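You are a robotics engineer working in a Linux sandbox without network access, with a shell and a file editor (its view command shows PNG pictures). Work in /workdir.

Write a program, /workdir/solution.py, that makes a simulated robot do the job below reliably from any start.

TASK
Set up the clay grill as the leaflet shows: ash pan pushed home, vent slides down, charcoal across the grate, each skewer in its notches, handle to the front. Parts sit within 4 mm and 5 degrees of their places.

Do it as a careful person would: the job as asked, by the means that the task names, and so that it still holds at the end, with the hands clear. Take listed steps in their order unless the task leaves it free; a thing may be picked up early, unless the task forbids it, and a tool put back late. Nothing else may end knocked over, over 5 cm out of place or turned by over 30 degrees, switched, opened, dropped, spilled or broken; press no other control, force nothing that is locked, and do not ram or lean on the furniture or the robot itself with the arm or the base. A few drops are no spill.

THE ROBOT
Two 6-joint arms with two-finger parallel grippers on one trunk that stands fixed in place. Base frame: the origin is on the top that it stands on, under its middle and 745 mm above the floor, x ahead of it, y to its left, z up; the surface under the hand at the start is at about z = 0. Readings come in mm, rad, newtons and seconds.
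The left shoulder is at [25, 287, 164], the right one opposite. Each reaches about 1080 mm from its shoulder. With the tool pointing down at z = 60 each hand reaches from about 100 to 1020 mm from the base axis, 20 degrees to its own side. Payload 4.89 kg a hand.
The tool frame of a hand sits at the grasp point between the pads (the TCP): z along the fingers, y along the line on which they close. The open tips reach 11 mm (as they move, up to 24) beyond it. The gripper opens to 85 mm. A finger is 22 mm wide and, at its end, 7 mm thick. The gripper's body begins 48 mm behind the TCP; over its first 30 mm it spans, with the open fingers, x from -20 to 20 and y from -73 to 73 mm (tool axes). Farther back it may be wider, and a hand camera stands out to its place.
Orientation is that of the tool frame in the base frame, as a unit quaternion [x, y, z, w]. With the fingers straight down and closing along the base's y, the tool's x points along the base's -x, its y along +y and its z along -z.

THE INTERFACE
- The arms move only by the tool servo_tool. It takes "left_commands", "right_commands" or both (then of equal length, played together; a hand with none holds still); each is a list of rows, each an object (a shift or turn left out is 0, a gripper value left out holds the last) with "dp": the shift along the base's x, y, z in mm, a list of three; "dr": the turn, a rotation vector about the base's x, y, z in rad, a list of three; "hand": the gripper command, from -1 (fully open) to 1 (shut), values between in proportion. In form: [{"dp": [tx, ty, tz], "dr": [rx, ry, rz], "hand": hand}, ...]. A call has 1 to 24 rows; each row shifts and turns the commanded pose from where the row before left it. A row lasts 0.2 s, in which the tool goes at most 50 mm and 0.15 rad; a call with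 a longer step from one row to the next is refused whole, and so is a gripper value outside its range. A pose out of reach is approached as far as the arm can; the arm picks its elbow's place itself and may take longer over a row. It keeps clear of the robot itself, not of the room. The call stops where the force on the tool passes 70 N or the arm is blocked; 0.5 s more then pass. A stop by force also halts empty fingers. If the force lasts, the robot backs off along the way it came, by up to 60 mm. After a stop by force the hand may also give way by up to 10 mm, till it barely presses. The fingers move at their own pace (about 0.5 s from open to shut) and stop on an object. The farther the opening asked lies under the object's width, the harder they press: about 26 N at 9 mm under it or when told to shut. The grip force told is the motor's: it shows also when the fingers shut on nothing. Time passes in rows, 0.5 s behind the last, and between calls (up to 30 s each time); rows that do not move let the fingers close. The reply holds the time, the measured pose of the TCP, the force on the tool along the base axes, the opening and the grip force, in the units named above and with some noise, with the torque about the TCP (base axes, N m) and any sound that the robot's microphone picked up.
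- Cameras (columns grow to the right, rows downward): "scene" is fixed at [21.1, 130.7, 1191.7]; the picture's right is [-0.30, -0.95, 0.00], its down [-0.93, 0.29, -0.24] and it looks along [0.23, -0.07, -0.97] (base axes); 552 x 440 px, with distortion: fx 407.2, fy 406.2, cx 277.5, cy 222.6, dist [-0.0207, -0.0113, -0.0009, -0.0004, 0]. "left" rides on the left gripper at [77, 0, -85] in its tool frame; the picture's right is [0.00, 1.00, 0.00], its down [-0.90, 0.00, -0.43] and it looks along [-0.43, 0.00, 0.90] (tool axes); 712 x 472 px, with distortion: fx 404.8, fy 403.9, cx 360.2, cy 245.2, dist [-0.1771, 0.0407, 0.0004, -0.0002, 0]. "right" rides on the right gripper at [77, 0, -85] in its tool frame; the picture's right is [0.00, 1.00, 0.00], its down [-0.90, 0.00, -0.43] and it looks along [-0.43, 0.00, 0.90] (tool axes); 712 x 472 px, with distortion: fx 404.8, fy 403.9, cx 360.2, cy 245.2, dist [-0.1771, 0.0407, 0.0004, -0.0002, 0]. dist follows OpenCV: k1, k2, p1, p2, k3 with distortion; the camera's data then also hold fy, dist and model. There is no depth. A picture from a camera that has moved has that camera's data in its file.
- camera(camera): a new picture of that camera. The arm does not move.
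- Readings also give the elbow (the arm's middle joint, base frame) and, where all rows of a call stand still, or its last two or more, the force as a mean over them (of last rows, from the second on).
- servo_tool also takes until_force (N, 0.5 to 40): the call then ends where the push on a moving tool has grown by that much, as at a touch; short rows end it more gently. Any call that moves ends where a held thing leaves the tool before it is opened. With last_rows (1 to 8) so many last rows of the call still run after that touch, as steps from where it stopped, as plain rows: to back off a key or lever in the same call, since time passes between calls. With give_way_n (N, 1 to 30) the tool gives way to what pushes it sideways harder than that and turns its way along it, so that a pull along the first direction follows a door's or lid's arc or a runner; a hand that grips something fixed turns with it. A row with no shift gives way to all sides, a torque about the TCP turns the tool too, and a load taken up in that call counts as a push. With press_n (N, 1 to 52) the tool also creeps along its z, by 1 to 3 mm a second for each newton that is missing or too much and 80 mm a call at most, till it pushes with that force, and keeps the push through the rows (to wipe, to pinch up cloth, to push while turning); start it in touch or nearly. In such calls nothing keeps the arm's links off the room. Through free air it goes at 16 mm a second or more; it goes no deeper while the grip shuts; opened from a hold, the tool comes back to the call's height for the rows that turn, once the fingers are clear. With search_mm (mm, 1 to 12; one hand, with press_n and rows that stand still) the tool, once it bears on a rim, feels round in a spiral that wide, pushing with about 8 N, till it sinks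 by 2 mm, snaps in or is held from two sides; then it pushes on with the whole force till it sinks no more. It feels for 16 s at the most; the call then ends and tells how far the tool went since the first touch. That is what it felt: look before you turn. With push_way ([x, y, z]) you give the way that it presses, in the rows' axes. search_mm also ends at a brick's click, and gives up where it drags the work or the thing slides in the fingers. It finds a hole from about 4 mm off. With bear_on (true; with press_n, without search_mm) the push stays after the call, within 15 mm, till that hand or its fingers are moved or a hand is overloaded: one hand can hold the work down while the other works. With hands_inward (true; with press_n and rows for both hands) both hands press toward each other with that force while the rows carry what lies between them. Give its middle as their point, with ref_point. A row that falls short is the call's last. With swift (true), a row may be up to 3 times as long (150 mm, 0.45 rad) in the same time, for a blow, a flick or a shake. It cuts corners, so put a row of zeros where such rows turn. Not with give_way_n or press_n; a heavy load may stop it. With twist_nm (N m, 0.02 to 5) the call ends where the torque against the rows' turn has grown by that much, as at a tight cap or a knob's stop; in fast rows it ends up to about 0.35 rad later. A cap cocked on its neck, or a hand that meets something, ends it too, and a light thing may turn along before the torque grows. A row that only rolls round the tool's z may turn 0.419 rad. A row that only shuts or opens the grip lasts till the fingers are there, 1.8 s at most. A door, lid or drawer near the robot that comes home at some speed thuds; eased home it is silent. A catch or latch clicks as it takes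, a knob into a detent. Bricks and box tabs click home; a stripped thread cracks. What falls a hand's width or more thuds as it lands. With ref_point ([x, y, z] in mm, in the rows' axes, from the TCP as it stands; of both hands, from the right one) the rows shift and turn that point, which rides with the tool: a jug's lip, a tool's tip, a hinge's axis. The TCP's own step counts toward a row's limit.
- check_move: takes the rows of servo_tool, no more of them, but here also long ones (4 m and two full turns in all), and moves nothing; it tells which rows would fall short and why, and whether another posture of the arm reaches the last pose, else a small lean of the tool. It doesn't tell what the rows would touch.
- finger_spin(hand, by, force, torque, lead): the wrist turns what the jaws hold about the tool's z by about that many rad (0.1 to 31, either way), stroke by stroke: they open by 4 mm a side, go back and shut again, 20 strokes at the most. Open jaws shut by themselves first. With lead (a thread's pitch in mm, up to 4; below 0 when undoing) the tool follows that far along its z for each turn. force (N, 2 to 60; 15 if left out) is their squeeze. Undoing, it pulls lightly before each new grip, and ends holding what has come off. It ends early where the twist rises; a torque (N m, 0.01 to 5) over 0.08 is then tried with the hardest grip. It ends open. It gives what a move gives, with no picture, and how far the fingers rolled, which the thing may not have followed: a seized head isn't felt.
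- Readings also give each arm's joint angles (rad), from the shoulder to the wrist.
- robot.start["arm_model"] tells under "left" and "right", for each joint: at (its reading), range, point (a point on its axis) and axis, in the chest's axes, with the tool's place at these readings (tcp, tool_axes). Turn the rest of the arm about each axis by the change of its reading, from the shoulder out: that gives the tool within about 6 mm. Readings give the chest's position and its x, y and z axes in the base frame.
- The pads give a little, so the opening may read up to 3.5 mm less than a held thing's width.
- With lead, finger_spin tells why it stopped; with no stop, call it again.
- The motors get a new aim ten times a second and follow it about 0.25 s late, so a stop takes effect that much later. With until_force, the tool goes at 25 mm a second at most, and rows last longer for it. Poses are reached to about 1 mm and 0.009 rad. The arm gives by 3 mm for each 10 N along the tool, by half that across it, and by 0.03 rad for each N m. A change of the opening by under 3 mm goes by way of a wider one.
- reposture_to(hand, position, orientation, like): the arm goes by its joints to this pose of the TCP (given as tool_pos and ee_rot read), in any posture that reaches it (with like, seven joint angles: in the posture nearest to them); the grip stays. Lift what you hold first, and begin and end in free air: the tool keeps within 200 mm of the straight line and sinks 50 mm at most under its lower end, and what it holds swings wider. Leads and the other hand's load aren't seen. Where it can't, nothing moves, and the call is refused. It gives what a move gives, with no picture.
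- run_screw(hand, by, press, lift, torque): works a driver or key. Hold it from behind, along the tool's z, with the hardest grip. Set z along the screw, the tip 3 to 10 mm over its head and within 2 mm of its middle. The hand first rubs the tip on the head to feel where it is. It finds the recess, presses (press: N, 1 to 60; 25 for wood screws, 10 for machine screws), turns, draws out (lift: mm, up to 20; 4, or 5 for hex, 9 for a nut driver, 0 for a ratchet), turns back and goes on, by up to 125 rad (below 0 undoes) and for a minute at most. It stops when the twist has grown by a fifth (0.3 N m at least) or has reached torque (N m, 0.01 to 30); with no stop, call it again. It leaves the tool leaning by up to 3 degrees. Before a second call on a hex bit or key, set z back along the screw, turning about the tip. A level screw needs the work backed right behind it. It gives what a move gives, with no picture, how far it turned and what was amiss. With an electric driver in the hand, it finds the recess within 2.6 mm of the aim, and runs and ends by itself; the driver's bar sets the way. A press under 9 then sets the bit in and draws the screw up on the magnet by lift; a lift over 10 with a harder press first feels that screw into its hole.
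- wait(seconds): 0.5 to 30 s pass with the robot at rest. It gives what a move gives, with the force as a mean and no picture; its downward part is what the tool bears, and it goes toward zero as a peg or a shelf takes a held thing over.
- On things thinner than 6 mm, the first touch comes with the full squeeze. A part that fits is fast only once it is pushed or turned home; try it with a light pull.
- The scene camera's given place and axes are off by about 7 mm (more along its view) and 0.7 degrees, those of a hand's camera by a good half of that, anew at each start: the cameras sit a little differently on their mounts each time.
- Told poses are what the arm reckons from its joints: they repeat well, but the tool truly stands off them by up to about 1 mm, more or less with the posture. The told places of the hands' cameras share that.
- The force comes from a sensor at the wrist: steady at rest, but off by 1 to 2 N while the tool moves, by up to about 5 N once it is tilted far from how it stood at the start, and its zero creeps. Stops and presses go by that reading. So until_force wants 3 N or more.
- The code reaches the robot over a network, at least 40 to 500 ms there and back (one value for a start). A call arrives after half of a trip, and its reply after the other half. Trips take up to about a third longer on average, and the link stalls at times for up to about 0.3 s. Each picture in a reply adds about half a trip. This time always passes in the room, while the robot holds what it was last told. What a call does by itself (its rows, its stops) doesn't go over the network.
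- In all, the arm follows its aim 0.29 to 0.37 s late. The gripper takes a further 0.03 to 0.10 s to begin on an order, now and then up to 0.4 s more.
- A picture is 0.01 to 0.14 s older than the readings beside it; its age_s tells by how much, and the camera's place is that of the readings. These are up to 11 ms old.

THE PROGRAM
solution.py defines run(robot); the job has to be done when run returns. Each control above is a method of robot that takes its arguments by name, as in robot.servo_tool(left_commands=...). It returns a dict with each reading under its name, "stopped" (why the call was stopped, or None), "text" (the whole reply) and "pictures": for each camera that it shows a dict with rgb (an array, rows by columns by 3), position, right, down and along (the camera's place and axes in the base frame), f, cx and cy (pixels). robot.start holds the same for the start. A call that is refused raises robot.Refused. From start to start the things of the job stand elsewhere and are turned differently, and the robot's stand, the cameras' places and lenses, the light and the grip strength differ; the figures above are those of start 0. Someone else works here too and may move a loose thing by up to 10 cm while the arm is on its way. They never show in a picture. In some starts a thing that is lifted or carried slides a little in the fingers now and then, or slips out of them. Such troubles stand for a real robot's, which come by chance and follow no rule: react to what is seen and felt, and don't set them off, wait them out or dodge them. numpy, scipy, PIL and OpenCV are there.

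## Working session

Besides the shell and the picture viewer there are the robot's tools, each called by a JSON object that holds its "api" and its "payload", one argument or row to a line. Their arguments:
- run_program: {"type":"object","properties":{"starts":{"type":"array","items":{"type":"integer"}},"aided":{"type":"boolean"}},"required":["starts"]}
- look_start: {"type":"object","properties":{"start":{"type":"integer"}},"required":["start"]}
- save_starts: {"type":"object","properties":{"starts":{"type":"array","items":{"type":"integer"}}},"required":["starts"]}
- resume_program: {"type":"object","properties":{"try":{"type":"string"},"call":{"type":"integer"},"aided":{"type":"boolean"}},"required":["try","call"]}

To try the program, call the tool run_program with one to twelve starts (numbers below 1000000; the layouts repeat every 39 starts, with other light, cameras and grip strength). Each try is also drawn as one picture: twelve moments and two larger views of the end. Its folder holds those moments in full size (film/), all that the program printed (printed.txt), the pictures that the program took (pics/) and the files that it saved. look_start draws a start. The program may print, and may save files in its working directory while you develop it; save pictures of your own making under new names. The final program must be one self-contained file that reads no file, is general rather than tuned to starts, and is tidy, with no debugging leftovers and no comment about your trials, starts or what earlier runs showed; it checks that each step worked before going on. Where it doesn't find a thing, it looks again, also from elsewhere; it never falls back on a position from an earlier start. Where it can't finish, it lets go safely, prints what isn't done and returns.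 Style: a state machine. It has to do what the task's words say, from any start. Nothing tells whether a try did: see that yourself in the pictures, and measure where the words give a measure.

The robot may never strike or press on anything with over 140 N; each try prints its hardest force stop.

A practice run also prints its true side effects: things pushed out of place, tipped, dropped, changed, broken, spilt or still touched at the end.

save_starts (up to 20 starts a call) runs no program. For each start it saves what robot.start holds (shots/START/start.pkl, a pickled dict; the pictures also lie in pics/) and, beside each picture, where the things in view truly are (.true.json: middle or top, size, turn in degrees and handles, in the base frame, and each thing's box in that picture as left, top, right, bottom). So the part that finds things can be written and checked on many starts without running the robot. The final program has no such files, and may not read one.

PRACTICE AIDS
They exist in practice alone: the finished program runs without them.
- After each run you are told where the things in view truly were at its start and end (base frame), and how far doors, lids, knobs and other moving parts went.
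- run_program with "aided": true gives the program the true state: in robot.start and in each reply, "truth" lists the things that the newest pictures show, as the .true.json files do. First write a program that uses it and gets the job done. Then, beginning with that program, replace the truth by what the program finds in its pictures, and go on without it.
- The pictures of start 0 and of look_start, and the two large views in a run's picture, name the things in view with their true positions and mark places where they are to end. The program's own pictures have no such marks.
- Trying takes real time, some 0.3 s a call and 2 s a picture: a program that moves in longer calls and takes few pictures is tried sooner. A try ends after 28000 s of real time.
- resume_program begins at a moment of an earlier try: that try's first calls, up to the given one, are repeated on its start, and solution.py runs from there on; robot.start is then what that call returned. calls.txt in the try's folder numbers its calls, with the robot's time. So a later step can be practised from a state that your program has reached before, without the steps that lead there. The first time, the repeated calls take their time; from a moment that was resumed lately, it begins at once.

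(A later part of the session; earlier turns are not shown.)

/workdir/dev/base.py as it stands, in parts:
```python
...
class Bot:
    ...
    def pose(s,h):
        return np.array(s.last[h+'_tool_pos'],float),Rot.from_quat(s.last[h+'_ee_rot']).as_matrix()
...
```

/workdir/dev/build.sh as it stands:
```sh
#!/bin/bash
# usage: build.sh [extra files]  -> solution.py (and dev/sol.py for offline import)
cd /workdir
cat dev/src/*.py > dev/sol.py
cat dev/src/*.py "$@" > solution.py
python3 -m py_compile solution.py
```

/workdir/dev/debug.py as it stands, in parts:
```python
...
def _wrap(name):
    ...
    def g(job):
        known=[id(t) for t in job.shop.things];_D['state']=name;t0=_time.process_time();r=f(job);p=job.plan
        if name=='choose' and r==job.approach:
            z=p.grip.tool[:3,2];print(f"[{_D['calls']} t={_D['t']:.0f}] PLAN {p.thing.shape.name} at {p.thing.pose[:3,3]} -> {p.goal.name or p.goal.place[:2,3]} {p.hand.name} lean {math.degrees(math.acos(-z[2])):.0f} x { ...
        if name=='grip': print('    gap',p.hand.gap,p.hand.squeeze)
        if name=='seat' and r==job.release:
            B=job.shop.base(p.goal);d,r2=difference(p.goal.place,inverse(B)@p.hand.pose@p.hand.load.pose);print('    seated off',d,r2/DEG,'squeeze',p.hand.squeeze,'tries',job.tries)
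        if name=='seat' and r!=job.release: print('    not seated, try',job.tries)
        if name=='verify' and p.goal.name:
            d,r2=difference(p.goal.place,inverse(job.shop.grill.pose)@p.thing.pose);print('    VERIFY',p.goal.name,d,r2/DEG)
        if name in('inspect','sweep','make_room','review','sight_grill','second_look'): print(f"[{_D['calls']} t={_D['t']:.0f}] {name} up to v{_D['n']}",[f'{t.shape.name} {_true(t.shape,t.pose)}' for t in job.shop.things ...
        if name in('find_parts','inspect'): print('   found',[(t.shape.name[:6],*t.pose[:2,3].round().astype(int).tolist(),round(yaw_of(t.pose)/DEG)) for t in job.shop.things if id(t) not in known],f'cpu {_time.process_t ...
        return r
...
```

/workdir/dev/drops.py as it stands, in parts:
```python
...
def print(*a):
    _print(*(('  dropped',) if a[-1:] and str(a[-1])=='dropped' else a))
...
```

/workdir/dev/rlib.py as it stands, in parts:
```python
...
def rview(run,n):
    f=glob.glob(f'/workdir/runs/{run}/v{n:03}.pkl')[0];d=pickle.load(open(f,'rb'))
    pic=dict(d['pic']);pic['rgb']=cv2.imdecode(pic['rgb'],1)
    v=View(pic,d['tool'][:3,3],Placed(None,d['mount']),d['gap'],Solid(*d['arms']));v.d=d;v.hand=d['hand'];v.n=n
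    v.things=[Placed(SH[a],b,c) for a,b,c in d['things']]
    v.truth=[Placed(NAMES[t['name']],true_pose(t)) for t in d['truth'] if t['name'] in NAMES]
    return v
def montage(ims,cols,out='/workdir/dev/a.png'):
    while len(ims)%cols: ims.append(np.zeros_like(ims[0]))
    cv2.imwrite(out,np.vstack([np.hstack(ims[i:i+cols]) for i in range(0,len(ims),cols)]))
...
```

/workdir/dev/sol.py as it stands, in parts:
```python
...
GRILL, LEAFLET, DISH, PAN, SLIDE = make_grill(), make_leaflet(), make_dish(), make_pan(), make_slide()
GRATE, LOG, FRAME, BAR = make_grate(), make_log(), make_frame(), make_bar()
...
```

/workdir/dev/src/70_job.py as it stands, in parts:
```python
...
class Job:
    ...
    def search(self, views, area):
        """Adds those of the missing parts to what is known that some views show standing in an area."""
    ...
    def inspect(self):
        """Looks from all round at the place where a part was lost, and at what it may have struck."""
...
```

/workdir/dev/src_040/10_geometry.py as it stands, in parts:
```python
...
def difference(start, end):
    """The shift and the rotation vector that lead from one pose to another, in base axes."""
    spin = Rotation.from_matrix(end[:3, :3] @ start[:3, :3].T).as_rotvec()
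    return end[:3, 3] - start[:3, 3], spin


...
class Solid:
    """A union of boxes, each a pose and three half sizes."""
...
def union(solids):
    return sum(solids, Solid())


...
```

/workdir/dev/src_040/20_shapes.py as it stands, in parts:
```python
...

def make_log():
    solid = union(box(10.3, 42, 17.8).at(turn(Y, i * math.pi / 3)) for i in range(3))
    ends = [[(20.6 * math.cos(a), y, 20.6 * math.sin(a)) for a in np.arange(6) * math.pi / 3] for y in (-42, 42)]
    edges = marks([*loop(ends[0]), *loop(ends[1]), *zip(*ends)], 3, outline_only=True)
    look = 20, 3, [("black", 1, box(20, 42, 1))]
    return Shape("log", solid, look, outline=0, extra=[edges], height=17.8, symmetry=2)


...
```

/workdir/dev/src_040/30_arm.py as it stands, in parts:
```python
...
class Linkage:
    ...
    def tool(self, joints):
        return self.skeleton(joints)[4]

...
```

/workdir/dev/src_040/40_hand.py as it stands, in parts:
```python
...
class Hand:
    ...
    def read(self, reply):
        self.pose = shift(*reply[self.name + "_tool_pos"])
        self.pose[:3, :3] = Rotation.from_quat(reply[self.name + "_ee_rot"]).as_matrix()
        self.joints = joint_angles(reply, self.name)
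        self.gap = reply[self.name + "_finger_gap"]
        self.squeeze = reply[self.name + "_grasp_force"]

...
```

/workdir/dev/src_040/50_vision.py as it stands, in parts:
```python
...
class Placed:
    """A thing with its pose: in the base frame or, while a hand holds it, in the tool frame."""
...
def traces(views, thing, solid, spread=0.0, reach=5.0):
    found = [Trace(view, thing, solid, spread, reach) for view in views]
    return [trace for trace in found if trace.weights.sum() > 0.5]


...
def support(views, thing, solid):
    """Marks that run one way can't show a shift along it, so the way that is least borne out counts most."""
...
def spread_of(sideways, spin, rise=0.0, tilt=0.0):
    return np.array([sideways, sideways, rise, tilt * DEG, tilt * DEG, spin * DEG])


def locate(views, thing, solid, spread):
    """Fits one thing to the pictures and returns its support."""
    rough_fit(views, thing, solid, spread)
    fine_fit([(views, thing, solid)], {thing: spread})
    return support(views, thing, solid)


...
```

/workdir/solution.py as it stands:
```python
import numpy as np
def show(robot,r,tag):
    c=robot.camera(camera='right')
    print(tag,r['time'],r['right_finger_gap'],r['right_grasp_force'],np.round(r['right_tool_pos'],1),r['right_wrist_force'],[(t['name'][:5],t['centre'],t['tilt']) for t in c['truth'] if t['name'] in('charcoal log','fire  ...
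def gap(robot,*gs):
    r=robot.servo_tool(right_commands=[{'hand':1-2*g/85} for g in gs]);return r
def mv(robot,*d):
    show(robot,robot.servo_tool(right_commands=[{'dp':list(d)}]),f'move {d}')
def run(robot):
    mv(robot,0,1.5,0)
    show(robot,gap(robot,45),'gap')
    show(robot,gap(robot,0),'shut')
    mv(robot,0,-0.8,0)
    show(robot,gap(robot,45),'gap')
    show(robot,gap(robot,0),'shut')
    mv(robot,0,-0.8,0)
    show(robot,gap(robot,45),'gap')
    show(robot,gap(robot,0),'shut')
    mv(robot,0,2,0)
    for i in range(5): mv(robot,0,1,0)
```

```bash
cd /workdir/dev; export OMP_NUM_THREADS=1 OPENBLAS_NUM_THREADS=1; python3 rlib.py 039_start81 b 40 41 61 62; sed -n 105,135p ../runs/039_start81/log.txt | cut -c1-170
```

```text
Setback: the log is not where it was seen
    fit v[63] grill s=1.00 last=[1.0, 329.83] d=[-0.8 -0.6  0.9] r=[0.  0.  0.1] vs truth [-1.2 -1.   5.6] yaw -0.5 tilt 0.0/0
[233 t=446] sight_grill up to v63 [] ['log']
    fit v[64, 65, 66, 67] grill s=0.00 last=[0.0, 0.0] d=[0. 0. 0.] r=[0. 0. 0.] vs truth [-1.2 -1.   4.7] yaw -0.5 tilt 0.0/0
    fit v[64, 65, 66, 67] meatball skewer s=0.98 last=[0.91, 32.12] d=[-0.4  0.   0.3] r=[0.  0.  0.1] vs truth [-1.3 -0.3  1.4] yaw -0.0 tilt 0.0/0
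    fit v[64, 65, 66, 67] ash pan s=0.69 last=[0.0, 0.0] d=[ 2.3  0.5 -0.3] r=[-0.2 -0.2 -1.6] vs truth [ 2.2 -0.2 -0.5] yaw -2.3 tilt 0.5/0
    fit v[64, 65, 66, 67] vent slide s=0.00 last=[0.0, 0.0] d=[0. 0. 0.] r=[0. 0. 0.] vs truth [-0.7 -0.4 -1. ] yaw -0.5 tilt 0.2/2
    fit v[64, 65, 66, 67] vent slide s=0.00 last=[0.0, 0.0] d=[0. 0. 0.] r=[0. 0. 0.] vs truth [-0.6 -0.7  0.8] yaw -0.5 tilt 0.3/2
    fit v[64, 65, 66, 67] grate s=0.00 last=[0.0, 0.0] d=[0. 0. 0.] r=[0. 0. 0.] vs truth [-1.7 -0.7  0.1] yaw -0.5 tilt 0.3/0
    fit v[64, 65, 66, 67] log s=0.00 last=[0.0, 0.0] d=[0. 0. 0.] r=[0. 0. 0.] vs truth [-0.9 -2.6  0.3] yaw -0.2 tilt 0.1/0
    fit v[64, 65, 66, 67] log s=0.00 last=[0.0, 0.0] d=[0. 0. 0.] r=[0. 0. 0.] vs truth [   5.  -132.1    0.6] yaw -0.7 tilt 0.2/0
[241 t=457] inspect up to v67 ['log vs truth [-0.7 -0.1 -0.1] yaw -0.0 tilt 0.4/0'] []
   found [('log', 263, -442, 14)] cpu 3.7
[241 t=457] PLAN log at [ 263.3 -442.1   17.9] -> middle log right lean 30 x [0.  0.9 0.5] open 63 cost 8.2 cpu 0.3
    fit v[68] log s=0.97 last=[0.97, 71.62] d=[ 1.1 -0.2 -0.7] r=[ 0.   0.  -0.1] vs truth [ 0.4 -0.3 -0.8] yaw -0.1 tilt 0.4/0
    fit v[68, 69] log s=0.99 last=[0.98, 77.94] d=[-0.1 -0.1 -0.1] r=[0. 0. 0.] vs truth [ 0.3 -0.4 -0.8] yaw -0.1 tilt 0.4/0
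    gap 40.9 31.5
    fit v[70] log held s=0.86 last=[0.86, 43.52] d=[-0.5  0.  -0.5] r=[ 0.  -0.2 -0.3] vs truth [ 0.2 -0.7 -0.7] yaw -0.4 tilt 0.1/0
    fit v[70] grill s=0.99 last=[0.99, 179.05] d=[0.8 0.8 0.8] r=[ 0.  0. -0.] vs truth [-0.4 -0.2  5.5] yaw -0.5 tilt 0.0/0
      stop: stopped in row 12 (right hand): touch [ 0.  -0.4  0.9] at [0.  0.1 0.8] [0.1 0.2 0.2] []
    seated off [0.  0.1 0.8] [0.1 0.2 0.2] squeeze 31.3 tries 0
    fit v[71, 72] grill s=1.00 last=[1.0, 277.41] d=[ 0.1 -0.2  0.8] r=[0. 0. 0.] vs truth [-0.3 -0.5  5.5] yaw -0.5 tilt 0.0/0
    fit v[71, 72] log s=0.88 last=[0.95, 53.29] d=[0.3 0.9 0.6] r=[0.1 0.  0. ] vs truth [ 0.  -0.5  0.4] yaw -0.5 tilt 0.1/0
    VERIFY middle log [-0.9  0.4  1.4] [-0.   0.1  0. ]
[263 t=497] PLAN rim frame at [367.5 166.6   0. ] -> rim frame right lean 0 x [ 1. -0. -0.] open 44 cost 5.0 cpu 0.2
    fit v[73] rim frame s=0.96 last=[0.96, 358.85] d=[ 0.1 -0.9  1.3] r=[0.  0.  0.1] vs truth [-0.4 -1.3  0.8] yaw 0.3 tilt 0.0/0
    fit v[73, 74] rim frame s=0.95 last=[0.89, 136.29] d=[0.2 0.1 0.1] r=[ 0.  0. -0.] vs truth [-0.1 -1.2  0.8] yaw 0.2 tilt 0.0/0
    gap 22.0 31.9
    fit v[75] rim frame held s=0.82 last=[0.82, 85.28] d=[ 0.4 -0.2 -0.3] r=[ 0.4 -0.1 -0.2] vs truth [-0.3  0.2  1.3] yaw -0.5 tilt 0.4/0
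    fit v[75] grill s=0.97 last=[0.97, 85.88] d=[ 0.9 -0.1  1.8] r=[ 0.   0.  -0.1] vs truth [ 0.6 -0.5  6.5] yaw -0.6 tilt 0.0/0
      stop: stopped in row 9 (right hand): touch [-1.2  0.1 -2.6] at [-0.4 -0.7  8.8] [-0.3 -0.1  0.1] []
```

View /workdir/dev/a.png

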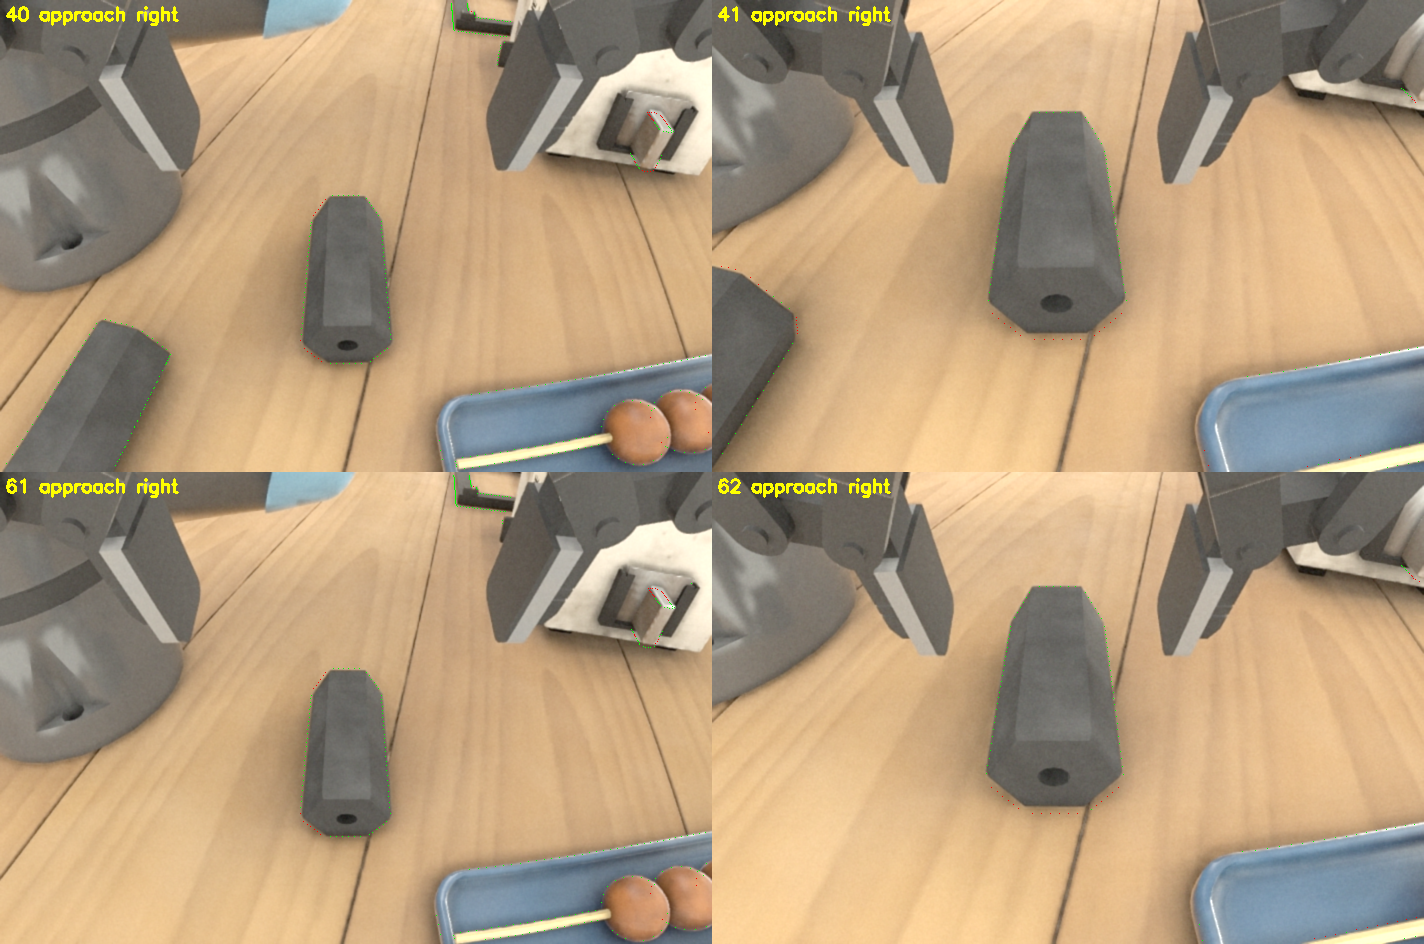

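```bash
cd /workdir; cat dev/src/50_vision.py
```

```text
# ------------------------------------------------------------------------------------- seeing

CAMERA_MOUNT = shift(76.7, 0, -84.4) @ turn(Y, -math.asin(0.4302)) @ turn(Z, math.pi / 2)


class Placed:
    """A thing with its pose: in the base frame or, while a hand holds it, in the tool frame."""

    def __init__(self, shape, pose, held=False):
        self.shape, self.pose, self.held = shape, pose, held

    def solid(self):
        return self.shape.solid.at(self.pose)

    def balls(self):
        return moved_balls(self.pose, self.shape.balls)

    def sunk(self, solid):
        """How deep the thing and a solid reach into each other."""
        near, own = solid.near(self.balls(), 0), self.solid()
        points = np.r_[self.balls()[:, :3], own.poses[:, :3, 3]]
        return -min(near.distance(points).min(), own.distance(near.skin(11.0)).min(initial=0))

    def pivot(self):
        """The frame in which the pose is corrected."""
        return np.eye(4) if self.held else shift(*self.pose[:3, 3])

    def correct(self, step):
        self.pose = self.pivot() @ nudge(step) @ inverse(self.pivot()) @ self.pose


class View:
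    """A picture of a hand camera, with what of the robot stood in its way."""

    def __init__(self, picture, position, mount, gap, arms):
        self.rgb = cv2.GaussianBlur(picture["rgb"].astype(np.float32), (0, 0), 0.6)
        self.focus, self.centre = (picture["f"], picture["fy"]), (picture["cx"], picture["cy"])
        self.bend = picture["dist"][:4]
        axes = Rotation.from_matrix(np.c_[picture["right"], picture["down"], picture["along"]])
        self.tool = shift(*position)
        self.tool[:3, :3] = axes.as_matrix() @ CAMERA_MOUNT[:3, :3].T
        self.mount, self.gap = mount, gap
        self.fingers = (finger_pads(gap) + finger_mounts(gap)).at(self.tool)
        self.arms = arms
        self.colours = None
        streaks = cv2.blur(self.rgb.sum(2), (1, 5))[::3]
        self.grain = 1.5 * float(np.percentile(np.abs(streaks[:, 2:] - streaks[:, :-2]), 30)) + 0.1

    def camera(self):
        return self.tool @ self.mount.pose

    def eye(self):
        return self.camera()[:3, 3]

    def project(self, points):
        """The pixels of points, and which of them lie in the picture."""
        local = moved(inverse(self.camera()), points)
        x, y = local[:, :2].T / np.maximum(local[:, 2], 1.0)
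        k1, k2, p1, p2 = self.bend
        square = x * x + y * y
        scale = 1 + k1 * square + k2 * square ** 2
        bent = np.c_[x * scale + 2 * p1 * x * y + p2 * (square + 2 * x * x),
                     y * scale + 2 * p2 * x * y + p1 * (square + 2 * y * y)]
        pixels = bent * self.focus + self.centre
        size = np.array(self.rgb.shape[1::-1])
        return pixels, (local[:, 2] > 20) & (pixels > 3).all(1) & (pixels < size - 4).all(1)

    def hidden(self, points, solid):
        return (self.fingers.grown(1.5) + self.arms + solid).crossed(self.eye(), points)

    def colour_map(self):
        """Brightness, redness and greenness of each pixel against the table's wood."""
        if self.colours is None:
            level = np.log(self.rgb + 0.04 * np.percentile(self.rgb, 75))
            colours = level @ np.float32([[1 / 3, 1, -0.5], [1 / 3, 0, 1], [1 / 3, -1, -0.5]])
            some = colours[:300:3, ::3].reshape(-1, 3)
            warm = (some[:, 1] > 0.33) & (np.abs(some[:, 2]) < 0.2)
            self.colours = colours - np.median(some[warm] if warm.any() else some, axis=0)
        return self.colours


def sample(image, pixels):
    pixels = pixels.astype(np.float32)
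    return cv2.remap(image, pixels[..., 0], pixels[..., 1], cv2.INTER_LINEAR,
                     borderMode=cv2.BORDER_REPLICATE)


def tinted(colours, tint):
    """How far colours are of a tint, from 0 to 1."""
    low, high = np.array(TINTS[tint]).T
    off = np.maximum(low - colours, colours - high) / TINT_BLUR
    return (1 - off.max(-1)).clip(0, 1).astype(np.float32)


class Chart:
    """The pictures laid onto a level plane, each spot from the camera most nearly above it."""

    def __init__(self, views, area, height, cell, solid):
        (x0, x1), (y0, y1) = area
        self.cell = cell
        self.spots = np.dstack(np.meshgrid(np.arange(x0, x1, cell), np.arange(y0, y1, cell), [height]))
        size, thin = self.spots.shape[:2], max(1, round(7 / cell))
        coarse = self.spots[::thin, ::thin]
        self.colours, best = np.zeros((*size, 3), np.float32), np.zeros(size)
        for view in views:
            rays = coarse - view.eye()
            merit = -rays[..., 2] / np.linalg.norm(rays, axis=2) ** 2
            merit *= view.project(coarse.reshape(-1, 3))[1].reshape(merit.shape)
            merit[merit > 0] *= ~view.hidden(coarse[merit > 0], solid)
            merit = cv2.erode(merit, np.ones((2, 2)), anchor=(0, 0))
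            merit = merit.repeat(thin, 0).repeat(thin, 1)[:size[0], :size[1]]
            better = merit > best
            pixels = np.zeros((*size, 2))
            pixels[better] = view.project(self.spots[better])[0]
            self.colours[better] = sample(view.colour_map(), pixels)[better]
            best[better] = merit[better]
        self.seen = best > 0

    def share(self, tint):
        return np.where(self.seen, tinted(self.colours, tint), np.float32(0.25))

    def matches(self, look, symmetry, count):
        """The best places for a look, as pairs of score and pose."""
        reach = max(np.linalg.norm(np.array(solid.edges())[..., :2], axis=2).max() for *_, solid in look)
        ticks = np.arange(-math.ceil(reach / self.cell + 7), math.ceil(reach / self.cell + 8)) * self.cell
        plane = np.dstack(np.meshgrid(ticks, ticks, [0.0]))
        stencils = []
        for tint, weight, solid in look:
            flat = Solid(solid.poses, solid.halves + 999 * Z)
            distance = flat.distance(plane.reshape(-1, 3)).reshape(plane.shape[:2])
            inside = (0.5 - distance / self.cell).clip(0, 1)
            stencil = inside / inside.sum()
            if tint != "wood":
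                around = (distance > 1.5 * self.cell) & (distance < 6 * self.cell)
                stencil -= around / around.sum()
            stencils.append((self.share(tint), (weight * stencil).astype(np.float32)))
        steps = math.ceil(2 * math.pi / symmetry * reach / (2.2 * self.cell))
        best, yaws = np.full(self.seen.shape, -1, np.float32), np.zeros(self.seen.shape)
        middle = (len(ticks) // 2,) * 2
        for yaw in np.arange(steps) * 2 * math.pi / symmetry / steps:
            spin = cv2.getRotationMatrix2D(middle, -yaw / DEG, 1)
            score = sum(cv2.filter2D(share, -1, cv2.warpAffine(stencil, spin, stencil.shape))
                        for share, stencil in stencils)
            yaws[score > best] = yaw
            best = np.maximum(best, score)
        found = []
        for _ in range(count):
            row, column = np.unravel_index(best.argmax(), best.shape)
            found.append((float(best[row, column]), standing(*self.spots[row, column, :2], yaws[row, column])))
            cv2.circle(best, (int(column), int(row)), round(24 / self.cell), -1, -1)
        return found


class Trace:
    """How strong the picture's edges are across each edge mark of a thing, within a reach."""

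    STEP = 0.5

    def __init__(self, view, thing, solid, spread, reach):
        parent = view.tool if thing.held else np.eye(4)
        pose, eye = parent @ thing.pose, view.eye()
        rows = thing.shape.edges_seen(moved(inverse(pose), eye))
        points, ways = moved(pose, rows[:, :3]), rows[:, 3:6] @ pose[:3, :3].T
        pixels, keep = view.project(points)
        if thing.shape is not PADS:
            keep[keep] = ~view.hidden(points[keep], solid)
        rows, points, ways, pixels = rows[keep], points[keep], ways[keep], pixels[keep]
        along = view.project(points + ways)[0] - pixels
        self.weights = rows[:, 7] * (np.linalg.norm(along, axis=1) * rows[:, 6] / 4).clip(0, 1)
        along = unit(along)
        across = along[:, ::-1] * (-1, 1)
        pull = np.stack([((view.project(points + 0.1 * axis)[0] - pixels) * across).sum(1) / 0.1
                         for axis in (X, Y, Z)], axis=1)
        self.slopes = {}
        for item, frame, sign in ((thing, parent @ thing.pivot(), 1), (view.mount, view.tool @ view.mount.pivot(), -1)):
            moments = np.cross(points - frame[:3, 3], pull)
            self.slopes[item] = sign * np.c_[pull @ frame[:3, :3], moments @ frame[:3, :3]]
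        swing = np.linalg.norm(self.slopes[thing] * spread, axis=1).max(initial=0)
        self.reach = math.ceil(min(reach + 2.2 * swing, 90))
        self.pixels, self.across, self.vagueness = pixels, across, 1 + np.abs(rows[:, 8:9]) / 8
        if len(points):
            self.measure(view, along)

    def measure(self, view, along):
        """An edge counts as far as it stands out of the grain, and a mark as far as it lies in the light."""
        offsets = np.arange(-self.reach - 1.5, self.reach + 1.6, self.STEP)
        line = self.pixels[:, None] + offsets[:, None] * self.across[:, None]
        profile = sum(sample(view.rgb, line + step * along[:, None]) for step in np.linspace(-4.5, 4.5, 7)) / 7
        change = profile[:, 4:] - profile[:, :-4]
        level = uniform_filter1d(profile, 25, axis=1)[:, 2:-2] + 10
        shading = (change * unit(level)).sum(2)
        contrast = np.sqrt(shading ** 2 + 9 * ((change ** 2).sum(2) - shading ** 2).clip(0))
        before, middle, after = contrast[:, :-2], contrast[:, 1:-1], contrast[:, 2:]
        peak = (middle > before) & (middle >= after)
        fine = 0.5 * (before - after) / np.minimum(before - 2 * middle + after, -1e-6)
        self.places = offsets[3:-3] + self.STEP * fine * peak
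        faint = np.hypot(0.08 * np.linalg.norm(level[:, 1:-1], axis=2), 2.5 * view.grain)
        self.strength = peak * middle ** 4 / (middle ** 4 + faint ** 4)
        light = profile[:, np.abs(offsets) < 4].mean(2).max(1)
        self.light = light ** 2 / (light ** 2 + (10 * view.grain) ** 2)

    def scores(self, offsets, blur):
        """The edge strength met by each column of offsets."""
        width = 2 * round(blur / self.STEP) + 1
        table = uniform_filter1d(maximum_filter1d(self.strength, width, axis=1), width, axis=1)
        table[:, [0, -1]] = table.mean(1, keepdims=True)
        columns = ((offsets + self.reach) / self.STEP + 0.5).astype(int).clip(0, table.shape[1] - 1)
        return self.weights @ np.take_along_axis(table, columns, axis=1)

    def nearest(self, offsets, width):
        """For each mark, the way to the likeliest edge and how far it can be trusted.

        Shading makes the outline of a round thing vaguer than an edge.
        """
        misses = self.places - offsets[:, None]
        trust = self.strength * np.exp(-0.5 * (misses / width / self.vagueness) ** 2)
        best = trust.argmax(1)[:, None]
        return (np.take_along_axis(table, best, axis=1)[:, 0] for table in (misses, trust))


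def traces(views, thing, solid, spread=0.0, reach=5.0):
    found = [Trace(view, thing, solid, spread, reach) for view in views]
    return [trace for trace in found if trace.weights.sum() > 0.5]


def rough_fit(views, thing, solid, spread):
    """Moves a thing to where most of its edges are met, by a narrowing random search."""
    found = traces(views, thing, solid, spread)
    if not found:
        return
    random = np.random.default_rng(0)
    total = sum(trace.weights.sum() for trace in found)
    swing = max(trace.reach for trace in found) - 5
    best, scale = np.zeros((1, 6)), 1.1
    while True:
        steps = np.r_[best, best[random.integers(len(best), size=900)] + scale * random.normal(size=(900, 6))]
        steps *= spread > 0
        blur = max(0.7, 0.11 * scale * swing)
        score = sum(trace.scores(trace.slopes[thing] @ (steps * spread).T, blur) for trace in found)
        best = steps[np.argsort(0.004 * (steps ** 2).sum(1) - score / total)[:25]]
        if scale * swing < 1.5:
            break
        scale *= 0.45
    thing.correct(best[0] * spread)


def fine_fit(sights, spreads, widths=(1.6, 1.0)):
    """Adjusts poses and camera mounts, each within its spread, till the edges match."""
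    items = list(spreads)
    spread = np.concatenate([spreads[item] for item in items])
    done = np.zeros(len(spread))
    for width in widths:
        found = [trace for sight in sights for trace in traces(*sight, reach=2 + 2 * width)]
        slopes = [np.hstack([trace.slopes.get(item, np.zeros((len(trace.weights), 6))) for item in items])
                  * spread for trace in found]
        step = np.zeros(len(spread))
        for _ in range(5):
            stiffness, push = np.eye(len(spread)), -(done + step)
            for trace, slope in zip(found, slopes):
                misses, trust = trace.nearest(slope @ step, width)
                weighted = slope.T * trust * trace.weights
                stiffness, push = stiffness + weighted @ slope, push + weighted @ misses
            step += np.linalg.solve(stiffness, push)
        done += step
        for item, part in zip(items, (step * spread).reshape(-1, 6)):
            item.correct(part)


SURE = 0.7


class Support(namedtuple("Support", "share seen")):
    """The share of a thing's edge marks that the pictures bear out, and how many of them are in view."""

    def balance(self):
        """The marks that are borne out less those that are not."""
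        return self.seen * (2 * self.share - 1)


def support(views, thing, solid):
    """Marks that run one way can't show a shift along it, so the way that is least borne out counts most."""
    met, shown = np.zeros((2, 3, 3))
    for trace in traces(views, thing, solid):
        _, trust = trace.nearest(np.zeros(len(trace.weights)), 1.3)
        ways, trust = unit(trace.slopes[thing][:, :3]), (trust / 0.6).clip(0, 1)
        weights = trace.weights * trace.light
        met += ways.T * weights * trust @ ways
        shown += ways.T * weights @ ways
    share = met.trace() / (shown.trace() + 3)
    weakest = eigh(met + 2 * share * np.eye(3), shown + 2 * np.eye(3), eigvals_only=True)[0]
    return Support(0.3 * share + 0.7 * weakest, shown.trace())


def spread_of(sideways, spin, rise=0.0, tilt=0.0):
    return np.array([sideways, sideways, rise, tilt * DEG, tilt * DEG, spin * DEG])


def locate(views, thing, solid, spread):
    """Fits one thing to the pictures and returns its support."""
    rough_fit(views, thing, solid, spread)
    fine_fit([(views, thing, solid)], {thing: spread})
    return support(views, thing, solid)


def make_pads():
    tip, inner = tip_reach(FULL_GAP), FULL_GAP / 2
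    lines = [((11, side * y, tip - 34), (11, side * y, tip - 5)) for side in (-1, 1) for y in (inner, inner + 7)]
    lines += [((-7, side * inner, tip), (7, side * inner, tip)) for side in (-1, 1)]
    lines += [((-11, side * inner, tip - 30), (-11, side * inner, tip - 5)) for side in (-1, 1)]
    return Shape("finger pads", finger_pads(FULL_GAP), None, lines, outline=0, spacing=1.5)


PADS = make_pads()


def best_fit(views, thing, solid, spread, starts):
    """Fits a thing from each of some poses, keeps the best fit and returns its support."""
    fits = []
    for thing.pose in starts:
        fits.append((locate(views, thing, solid, spread), thing.pose))
    best, thing.pose = max(fits, key=lambda fit: fit[0].balance())
    return best


def refit(views, thing, solid, near, far, starts):
    """Fits a thing near where it is believed to be, unless a wider fit from other starts is clearly better."""
    first = locate(views, thing, solid, near)
    if first.share > 0.92 or not starts:
        return first
    rival = Placed(thing.shape, thing.pose, thing.held)
    second = best_fit(views, rival, solid, far, starts)
    if second.share < first.share + 0.1 or second.balance() < first.balance() + 0.14 * max(first.seen, second.seen):
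        return first
    thing.pose = rival.pose
    return second


def calibrate_by_pads(views):
    """Corrects the place of a camera on its hand by where it shows the open fingers."""
    pads, spread = Placed(PADS, np.eye(4), held=True), spread_of(2.5, 0, 4)
    best_fit(views[:2], pads, Solid(), spread, [shift(x, y) for x in range(-10, 11, 5) for y in range(-10, 11, 5)])
    best_fit(views, pads, Solid(), spread, [shift(*pads.pose[:2, 3], z) for z in range(-18, 19, 4)])
    views[0].mount.correct(np.r_[-pads.pose[:3, 3], 0, 0, 0])


def calibrate_by_grill(views, grill):
    """Corrects a camera's mount and the grill's pose together, and returns the grill's support."""
    pads = Placed(PADS, np.eye(4), held=True)
    rough_fit(views, grill, Solid(), spread_of(4, 2))
    spreads = {grill: spread_of(5, 2, 0.3), views[0].mount: spread_of(3, 0.5, 3, 0.5)}
    for widths in ((7, 7, 5, 4), (2.5, 1.6, 1, 1)):
        fine_fit([(views, grill, Solid()), (views[-1:], pads, Solid())], spreads, widths)
    return min(support([view], grill, Solid()).share for view in views[-2:])


def likely_places(views, shape, area, solid, count, level=0.0, least=0.45):
    """Where in an area and on a level the pictures have the look of a shape, as pairs of score and pose."""
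    height, cell, patches = shape.look
    symmetry = 2 if shape in SKEWERS else len(shape.turns)
    found = Chart(views, area, level + height, cell, solid).matches(patches, symmetry, count)
    flips = (0, math.pi) if shape in SKEWERS else (0,)
    return [(score, pose @ turn(Z, flip)) for score, pose in found if score > least for flip in flips]


def find_standing(views, shape, area, solid, count, ground):
    """Up to so many things of a shape that stand in an area beside a solid, the surest first."""
    cell = shape.look[1]
    spread = spread_of(1.3 * cell, 40 * cell / shape.radius + 0.5)
    found = []
    for score, pose in likely_places(views, shape, area, solid, count + 3):
        thing = Placed(shape, pose @ shift(z=ground(pose) + shape.height))
        share = locate(views, thing, solid, spread).share
        if share > SURE:
            found.append((score + 2 * share, thing))
    things = []
    for _, thing in sorted(found, key=lambda pair: -pair[0]):
        if thing.sunk(solid) < 3:
            things.append(thing)
            solid += thing.solid()
    return things[:count]


def settled(shape, pose, bed):
    """The pose in which a thing comes to rest when it is let down onto a solid and tips as far as it can."""
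    bed = bed.near(np.array([[*pose[:2, 3], 60, shape.radius + 80]]), 0)
    for _ in range(8):
        points = moved(pose, shape.skin[:, :3])
        middle = points.mean(0)
        plane = np.c_[np.ones(len(points)), (points - middle)[:, :2]]
        rise, *slope = linprog(X, -plane, points[:, 2] - bed.heights(points),
                               bounds=[(None, None), (-0.25, 0.25), (-0.25, 0.25)]).x
        pose = shift(*middle + rise * Z) @ turn(np.arctan([slope[1], -slope[0], 0]), 1) @ shift(*-middle) @ pose
        if math.hypot(*slope) < 0.02:
            break
    return pose


def tumbles(views, shape, area, solid):
    """Random poses where a part that topples easily may lie; the slimmer it is, the more it turns about an axis."""
    look, count = {SLIDE: (STEEL_LUMP, 600), BAR: (BAR, 100)}.get(shape, (None, 0))
    seeds = likely_places(views, look, area, solid, 3, 0, 0.3) if look else []
    random = np.random.default_rng(0)
    middle = shape.balls[:, :3].mean(0)
    squares = (shape.balls[:, :3] - middle) ** 2
    spins = 1600 / (squares.sum(1, keepdims=True) - squares).max(0)
    for score, seed in seeds:
        for _ in range(round(count * score ** 4 / sum(other ** 4 for other, _ in seeds))):
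            pose = shift(*random.normal(0, 6, 3)) @ seed @ shift(*middle)
            for axis in np.argsort(spins):
                pose = pose @ turn(np.eye(3)[axis], random.normal(0, spins[axis]))
            yield pose @ shift(*-middle)


def fits_from(views, shape, starts, solid, obstacle):
    """The fits of a shape from some rough poses that are borne out and clear of an obstacle, each with its merit."""
    spin = min(9, 400 / shape.radius)
    for start in starts:
        thing = Placed(shape, start)
        for scale in (1, 0.65, 0.65):
            fit = locate(views, thing, solid, scale * spread_of(5, spin, 2.7, spin / 2))
            if fit.share < 0.45:
                break
        if fit.share > SURE and fit.balance() > 15 and thing.sunk(obstacle) < 3.5:
            thing.pose = max((thing.pose @ roll for roll in shape.rolls), key=lambda pose: pose[2, 2])
            yield fit.balance(), thing


def at_rest(thing, bed):
    distance, angle = apart(thing.pose, settled(thing.shape, thing.pose, bed))
    return distance < 4 and angle < 10 * DEG


def front_shown(views, pose):
    """Whether the grill's side toward -y of a pose bears the red seal; None where none shows it."""
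    seal = moved(pose, [SEAL + (x, 0, z) for x in (-3, 0, 3) for z in (-3, 0, 3)])
    shares = []
    for view in views:
        pixels, inside = view.project(seal)
        facing = unit(view.eye() - seal[4]) @ -pose[:3, 1]
        if facing > 0.22 and inside.all() and not view.hidden(seal, Solid()).any():
            shares.append(tinted(sample(view.colour_map(), pixels[None]), "red").mean())
    return bool(max(shares) > 0.4) if shares else None


def station(eye, target, heading):
    """The tool pose with the camera at an eye, looking at a target, its fingers on one side."""
    along = unit(np.subtract(target, eye))
    right = unit(np.cross([math.cos(heading), math.sin(heading), 0], along))
    camera = shift(*eye)
    camera[:3, :3] = np.c_[right, np.cross(along, right), along]
    return camera @ inverse(CAMERA_MOUNT)
```

```bash
cd /workdir/dev; export OMP_NUM_THREADS=1 OPENBLAS_NUM_THREADS=1; cat > /tmp/t.py <<'E'
import sys;sys.path.insert(0,'/workdir/dev')
from rlib import *
for a,b in((40,41),(52,53),(61,62)):
    V=[rview('039_start81',n) for n in(a,b)]
    t=min([t for t in V[1].things if t.shape is LOG],key=lambda t:math.dist(t.pose[:2,3],(263,-442)))
    solid=union(o.solid() for o in V[1].things if o is not t and o.shape is not DISH and not o.held)
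    for vs in (V,V[-1:],V[:1]):
      for rise in (0.3,0.7):
        c=Placed(LOG,t.pose);s=locate(vs,c,solid,spread_of(2,2,rise));print(len(vs),vs[0].n,rise,np.round(s,2),c.pose[:3,3].round(1),[round(support([v],c,solid).share,2) for v in V])
E
python3 /tmp/t.py; cd ..; python3 - <<'E'
import re,glob,numpy as np
R={}
for f in sorted(glob.glob('runs/03[3-9]_*/log.txt')):
    cur=None;held=False;prev=None
    for l in open(f):
        m=re.search(r'PLAN .* -> ([a-z ]+?) (left|right) lean',l)
        if m: cur=m.group(1)
        m=re.search(r'fit v\[(\d+)\] (grill|rim frame) s=(\S+) .* d=\[(.*?)\] r=.*truth \[(.*?)\]',l)
        if m and held and cur:
            d=np.array(m.group(4).split(),float);e=np.array(m.group(5).split(),float)
            R.setdefault(cur.split()[-1],[]).append([np.hypot(*(e-d)[:2]),np.hypot(*e[:2]),d[2],np.hypot(*d[:2])])
        held=' held ' in l
for k,v in R.items():
    v=np.array(v);print(k,len(v),'before rms',np.sqrt((v[:,0]**2).mean()).round(2),'after',np.sqrt((v[:,1]**2).mean()).round(2),'max',v[:,1].max().round(1),'dz',v[:,2].mean().round(2),v[:,2].std().round(2),'step',np.sqrt((v[:,3]**2).mean()).round(2))
E
```

```text
2 40 0.3 [  0.65 156.  ] [ 264.5 -443.6   17.9] [np.float64(0.78), np.float64(0.54)]
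2 40 0.7 [  0.65 155.96] [ 264.5 -443.5   17.9] [np.float64(0.76), np.float64(0.55)]
1 41 0.3 [ 0.59 80.09] [ 264.3 -443.    17.8] [np.float64(0.64), np.float64(0.59)]
1 41 0.7 [ 0.59 80.08] [ 264.3 -443.    17.7] [np.float64(0.64), np.float64(0.59)]
1 40 0.3 [ 0.85 76.  ] [ 264.7 -444.1   18.2] [np.float64(0.85), np.float64(0.46)]
1 40 0.7 [ 0.85 76.02] [ 264.7 -444.1   18.2] [np.float64(0.85), np.float64(0.46)]
2 52 0.3 [  0.63 158.29] [ 264.6 -443.7   17.9] [np.float64(0.73), np.float64(0.55)]
2 52 0.7 [  0.63 158.24] [ 264.6 -443.6   17.8] [np.float64(0.72), np.float64(0.55)]
1 53 0.3 [ 0.56 80.97] [ 264.5 -443.4   17.8] [np.float64(0.7), np.float64(0.56)]
1 53 0.7 [ 0.56 80.95] [ 264.5 -443.3   17.7] [np.float64(0.71), np.float64(0.56)]
1 52 0.3 [ 0.79 77.37] [ 264.7 -444.1   18.2] [np.float64(0.79), np.float64(0.52)]
1 52 0.7 [ 0.77 77.34] [ 264.6 -444.    18.1] [np.float64(0.77), np.float64(0.53)]
2 61 0.3 [  0.61 158.32] [ 264.5 -443.7   17.9] [np.float64(0.75), np.float64(0.48)]
2 61 0.7 [  0.61 158.32] [ 264.5 -443.7   18. ] [np.float64(0.75), np.float64(0.48)]
1 62 0.3 [ 0.53 80.99] [ 264.3 -443.3   17.9] [np.float64(0.7), np.float64(0.53)]
1 62 0.7 [ 0.55 80.96] [ 264.3 -443.2   17.8] [np.float64(0.69), np.float64(0.55)]
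1 61 0.3 [ 0.77 77.29] [ 264.7 -443.7   17.8] [np.float64(0.77), np.float64(0.46)]
1 61 0.7 [ 0.77 77.3 ] [ 264.7 -443.7   17.9] [np.float64(0.77), np.float64(0.46)]
pan 38 before rms 0.74 after 0.74 max 2.1 dz 0.0 0.0 step 0.0
slide 83 before rms 0.73 after 0.72 max 1.7 dz -0.13 0.38 step 0.69
grate 32 before rms 1.01 after 0.94 max 2.2 dz -0.2 0.7 step 0.83
log 174 before rms 0.86 after 0.82 max 1.7 dz -0.01 0.58 step 0.53
frame 37 before rms 1.33 after 1.96 max 2.8 dz 1.71 0.48 step 1.22
bar 55 before rms 0.7 after 0.75 max 1.6 dz 0.47 0.77 step 0.7
skewer 78 before rms 0.83 after 0.9 max 2.9 dz 0.54 0.98 step 0.8
```

```bash
cd /workdir/dev; export OMP_NUM_THREADS=1 OPENBLAS_NUM_THREADS=1; cat > /tmp/t.py <<'E'
import sys;sys.path.insert(0,'/workdir/dev')
from rlib import *
ims=[]
for n in (41,69):
    v=rview('039_start81',n);print([t for t in v.d['truth'] if 'log' in t['name']],v.d['pic'].get('age_s'),v.mount.pose[:3,3],v.tool[:3,3],v.d['tool'][:3,3])
    t=min([t for t in v.truth if t.shape is LOG],key=lambda t:math.dist(t.pose[:2,3],(263,-442)))
    solid=Solid()
    for sp in (spread_of(2,2,.3),spread_of(3,2,3,3)):
        c=Placed(LOG,t.pose);s=locate([v],c,solid,sp);print(n,np.round(s,2),c.pose[:3,3].round(1),difference(t.pose,c.pose)[1]/DEG)
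    im=cv2.resize(v.d['pic']['rgb'] if 0 else cv2.imdecode(v.d['pic']['rgb'],1)[...,::-1].copy(),None,fx=3,fy=3,interpolation=cv2.INTER_CUBIC)
    im=(255*(im/255.)**0.6).astype(np.uint8)
    for tr in traces([v],t,solid):
        for p in tr.pixels: cv2.circle(im,(int(p[0]*3+1),int(p[1]*3+1)),1,(0,0,255),-1)
    ims.append(im[250:1150,750:1400])
montage(ims,2)
E
python3 /tmp/t.py
```

```text
[{'name': 'charcoal log', 'centre': [264.0, -442.0, 18.0], 'size': [41.0, 84.0, 36.0], 'yaw': 14.0, 'tilt': 0, 'foot_top_z': [0.0, 36.0]}, {'name': 'charcoal log', 'centre': [443.0, -94.0, 82.0], 'size': [41.0, 84.0, 36.0], 'yaw': -87.0, 'tilt': 0, 'foot_top_z': [64.0, 100.0]}, {'name': 'charcoal log', 'centre': [179.0, -551.0, 18.0], 'size': [41.0, 84.0, 36.0], 'yaw': -178.0, 'tilt': 0, 'foot_top_z': [0.0, 36.0]}] 0.026 [ 70.19  -1.72 -81.18] [ 268.  -458.7   64.9] [ 268.  -458.7   64.9]
41 [ 0.59 80.08] [ 264.3 -443.    17.7] [ 0.    0.   -0.12]
41 [ 0.98 79.47] [ 263.9 -441.4   17.6] [-1.01 -0.34 -0.1 ]
[{'name': 'charcoal log', 'centre': [264.0, -442.0, 18.0], 'size': [41.0, 84.0, 36.0], 'yaw': 14.0, 'tilt': 0, 'foot_top_z': [0.0, 36.0]}, {'name': 'charcoal log', 'centre': [443.0, -92.0, 82.0], 'size': [41.0, 84.0, 36.0], 'yaw': -87.0, 'tilt': 0, 'foot_top_z': [64.0, 100.0]}] 0.045 [ 70.19  -1.72 -81.18] [ 270.1 -464.1   61.8] [ 270.1 -464.1   61.8]
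69 [ 0.98 77.97] [ 264.3 -442.5   17.2] [ 0.    0.   -0.07]
69 [ 0.98 77.94] [ 264.3 -442.5   17.1] [-0.2  -0.39 -0.07]
```

View /workdir/dev/a.png

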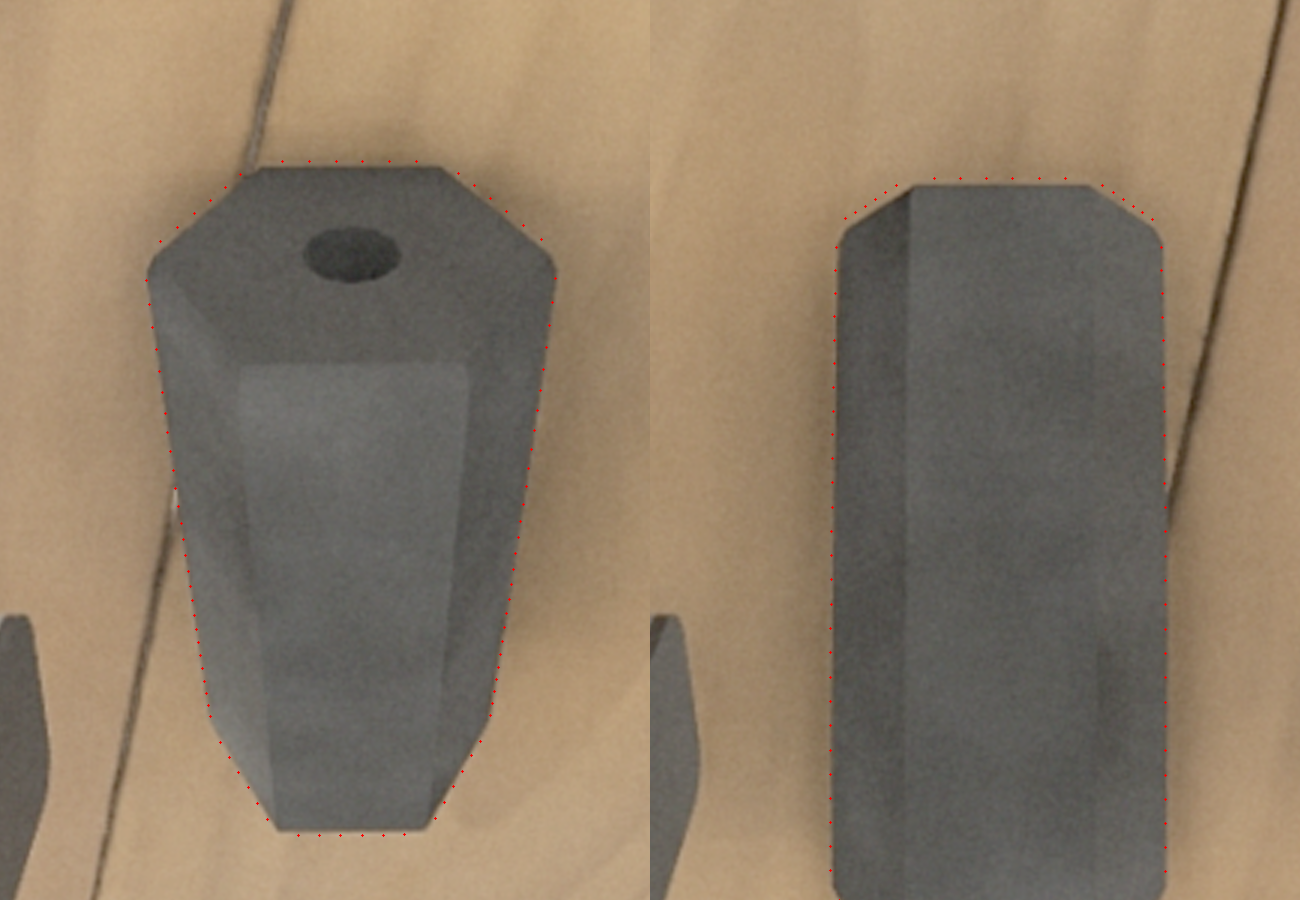

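```bash
cd /workdir/dev; ./build.sh dev/debug.py; export OMP_NUM_THREADS=1 OPENBLAS_NUM_THREADS=1; cat > /tmp/t.py <<'E'
import sys;sys.path.insert(0,'/workdir/dev')
from rlib import *
import re,inspect,sol
src=inspect.getsource(sol.make_log)
shapes={}
for L,R in((42,20.6),(41.7,20.6),(41.4,20.6),(41.1,20.6),(41.4,20.4),(41.4,20.2)):
    ns=dict(vars(sol));exec(src.replace('(-42, 42)',f'(-{L}, {L})').replace('20.6',str(R)),ns);shapes[L,R]=ns['make_log']()
res={k:[] for k in shapes}
for f in sorted(glob.glob('../runs/039_*/log.txt')):
    run=f.split('/')[2]
    for m in re.finditer(r'fit v\[(\d+), (\d+)\] log s=',open(f).read()):
        V=[rview(run,int(n)) for n in m.groups()]
        if V[1].d['state']!='approach': continue
        t=min([t for t in V[1].things if t.shape is LOG],key=lambda t:math.dist(t.pose[:3,3],V[1].tool[:3,3]))
        solid=union(o.solid() for o in V[1].things if o is not t and o.shape is not DISH and not o.held)
        for k,s in shapes.items():
            c=Placed(s,t.pose);locate(V,c,solid,spread_of(1.25,2.5,.3));res[k].append(support(V[-1:],c,solid).share)
for k,v in res.items(): v=np.array(v);print(k,len(v),v.mean().round(3),np.sort(v)[:7].round(2))
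E
python3 /tmp/t.py; python3 rlib.py 039_start78 b 54 56
```

```text
(42, 20.6) 45 0.894 [0.01 0.04 0.48 0.53 0.54 0.55 0.94]
(41.7, 20.6) 45 0.924 [0.01 0.04 0.56 0.93 0.93 0.94 0.96]
(41.4, 20.6) 45 0.914 [0.01 0.07 0.93 0.94 0.94 0.94 0.94]
(41.1, 20.6) 45 0.906 [0.01 0.11 0.93 0.93 0.93 0.93 0.94]
(41.4, 20.4) 45 0.905 [0.02 0.1  0.93 0.94 0.94 0.94 0.94]
(41.4, 20.2) 45 0.0 [0. 0. 0. 0. 0. 0. 0.]
```

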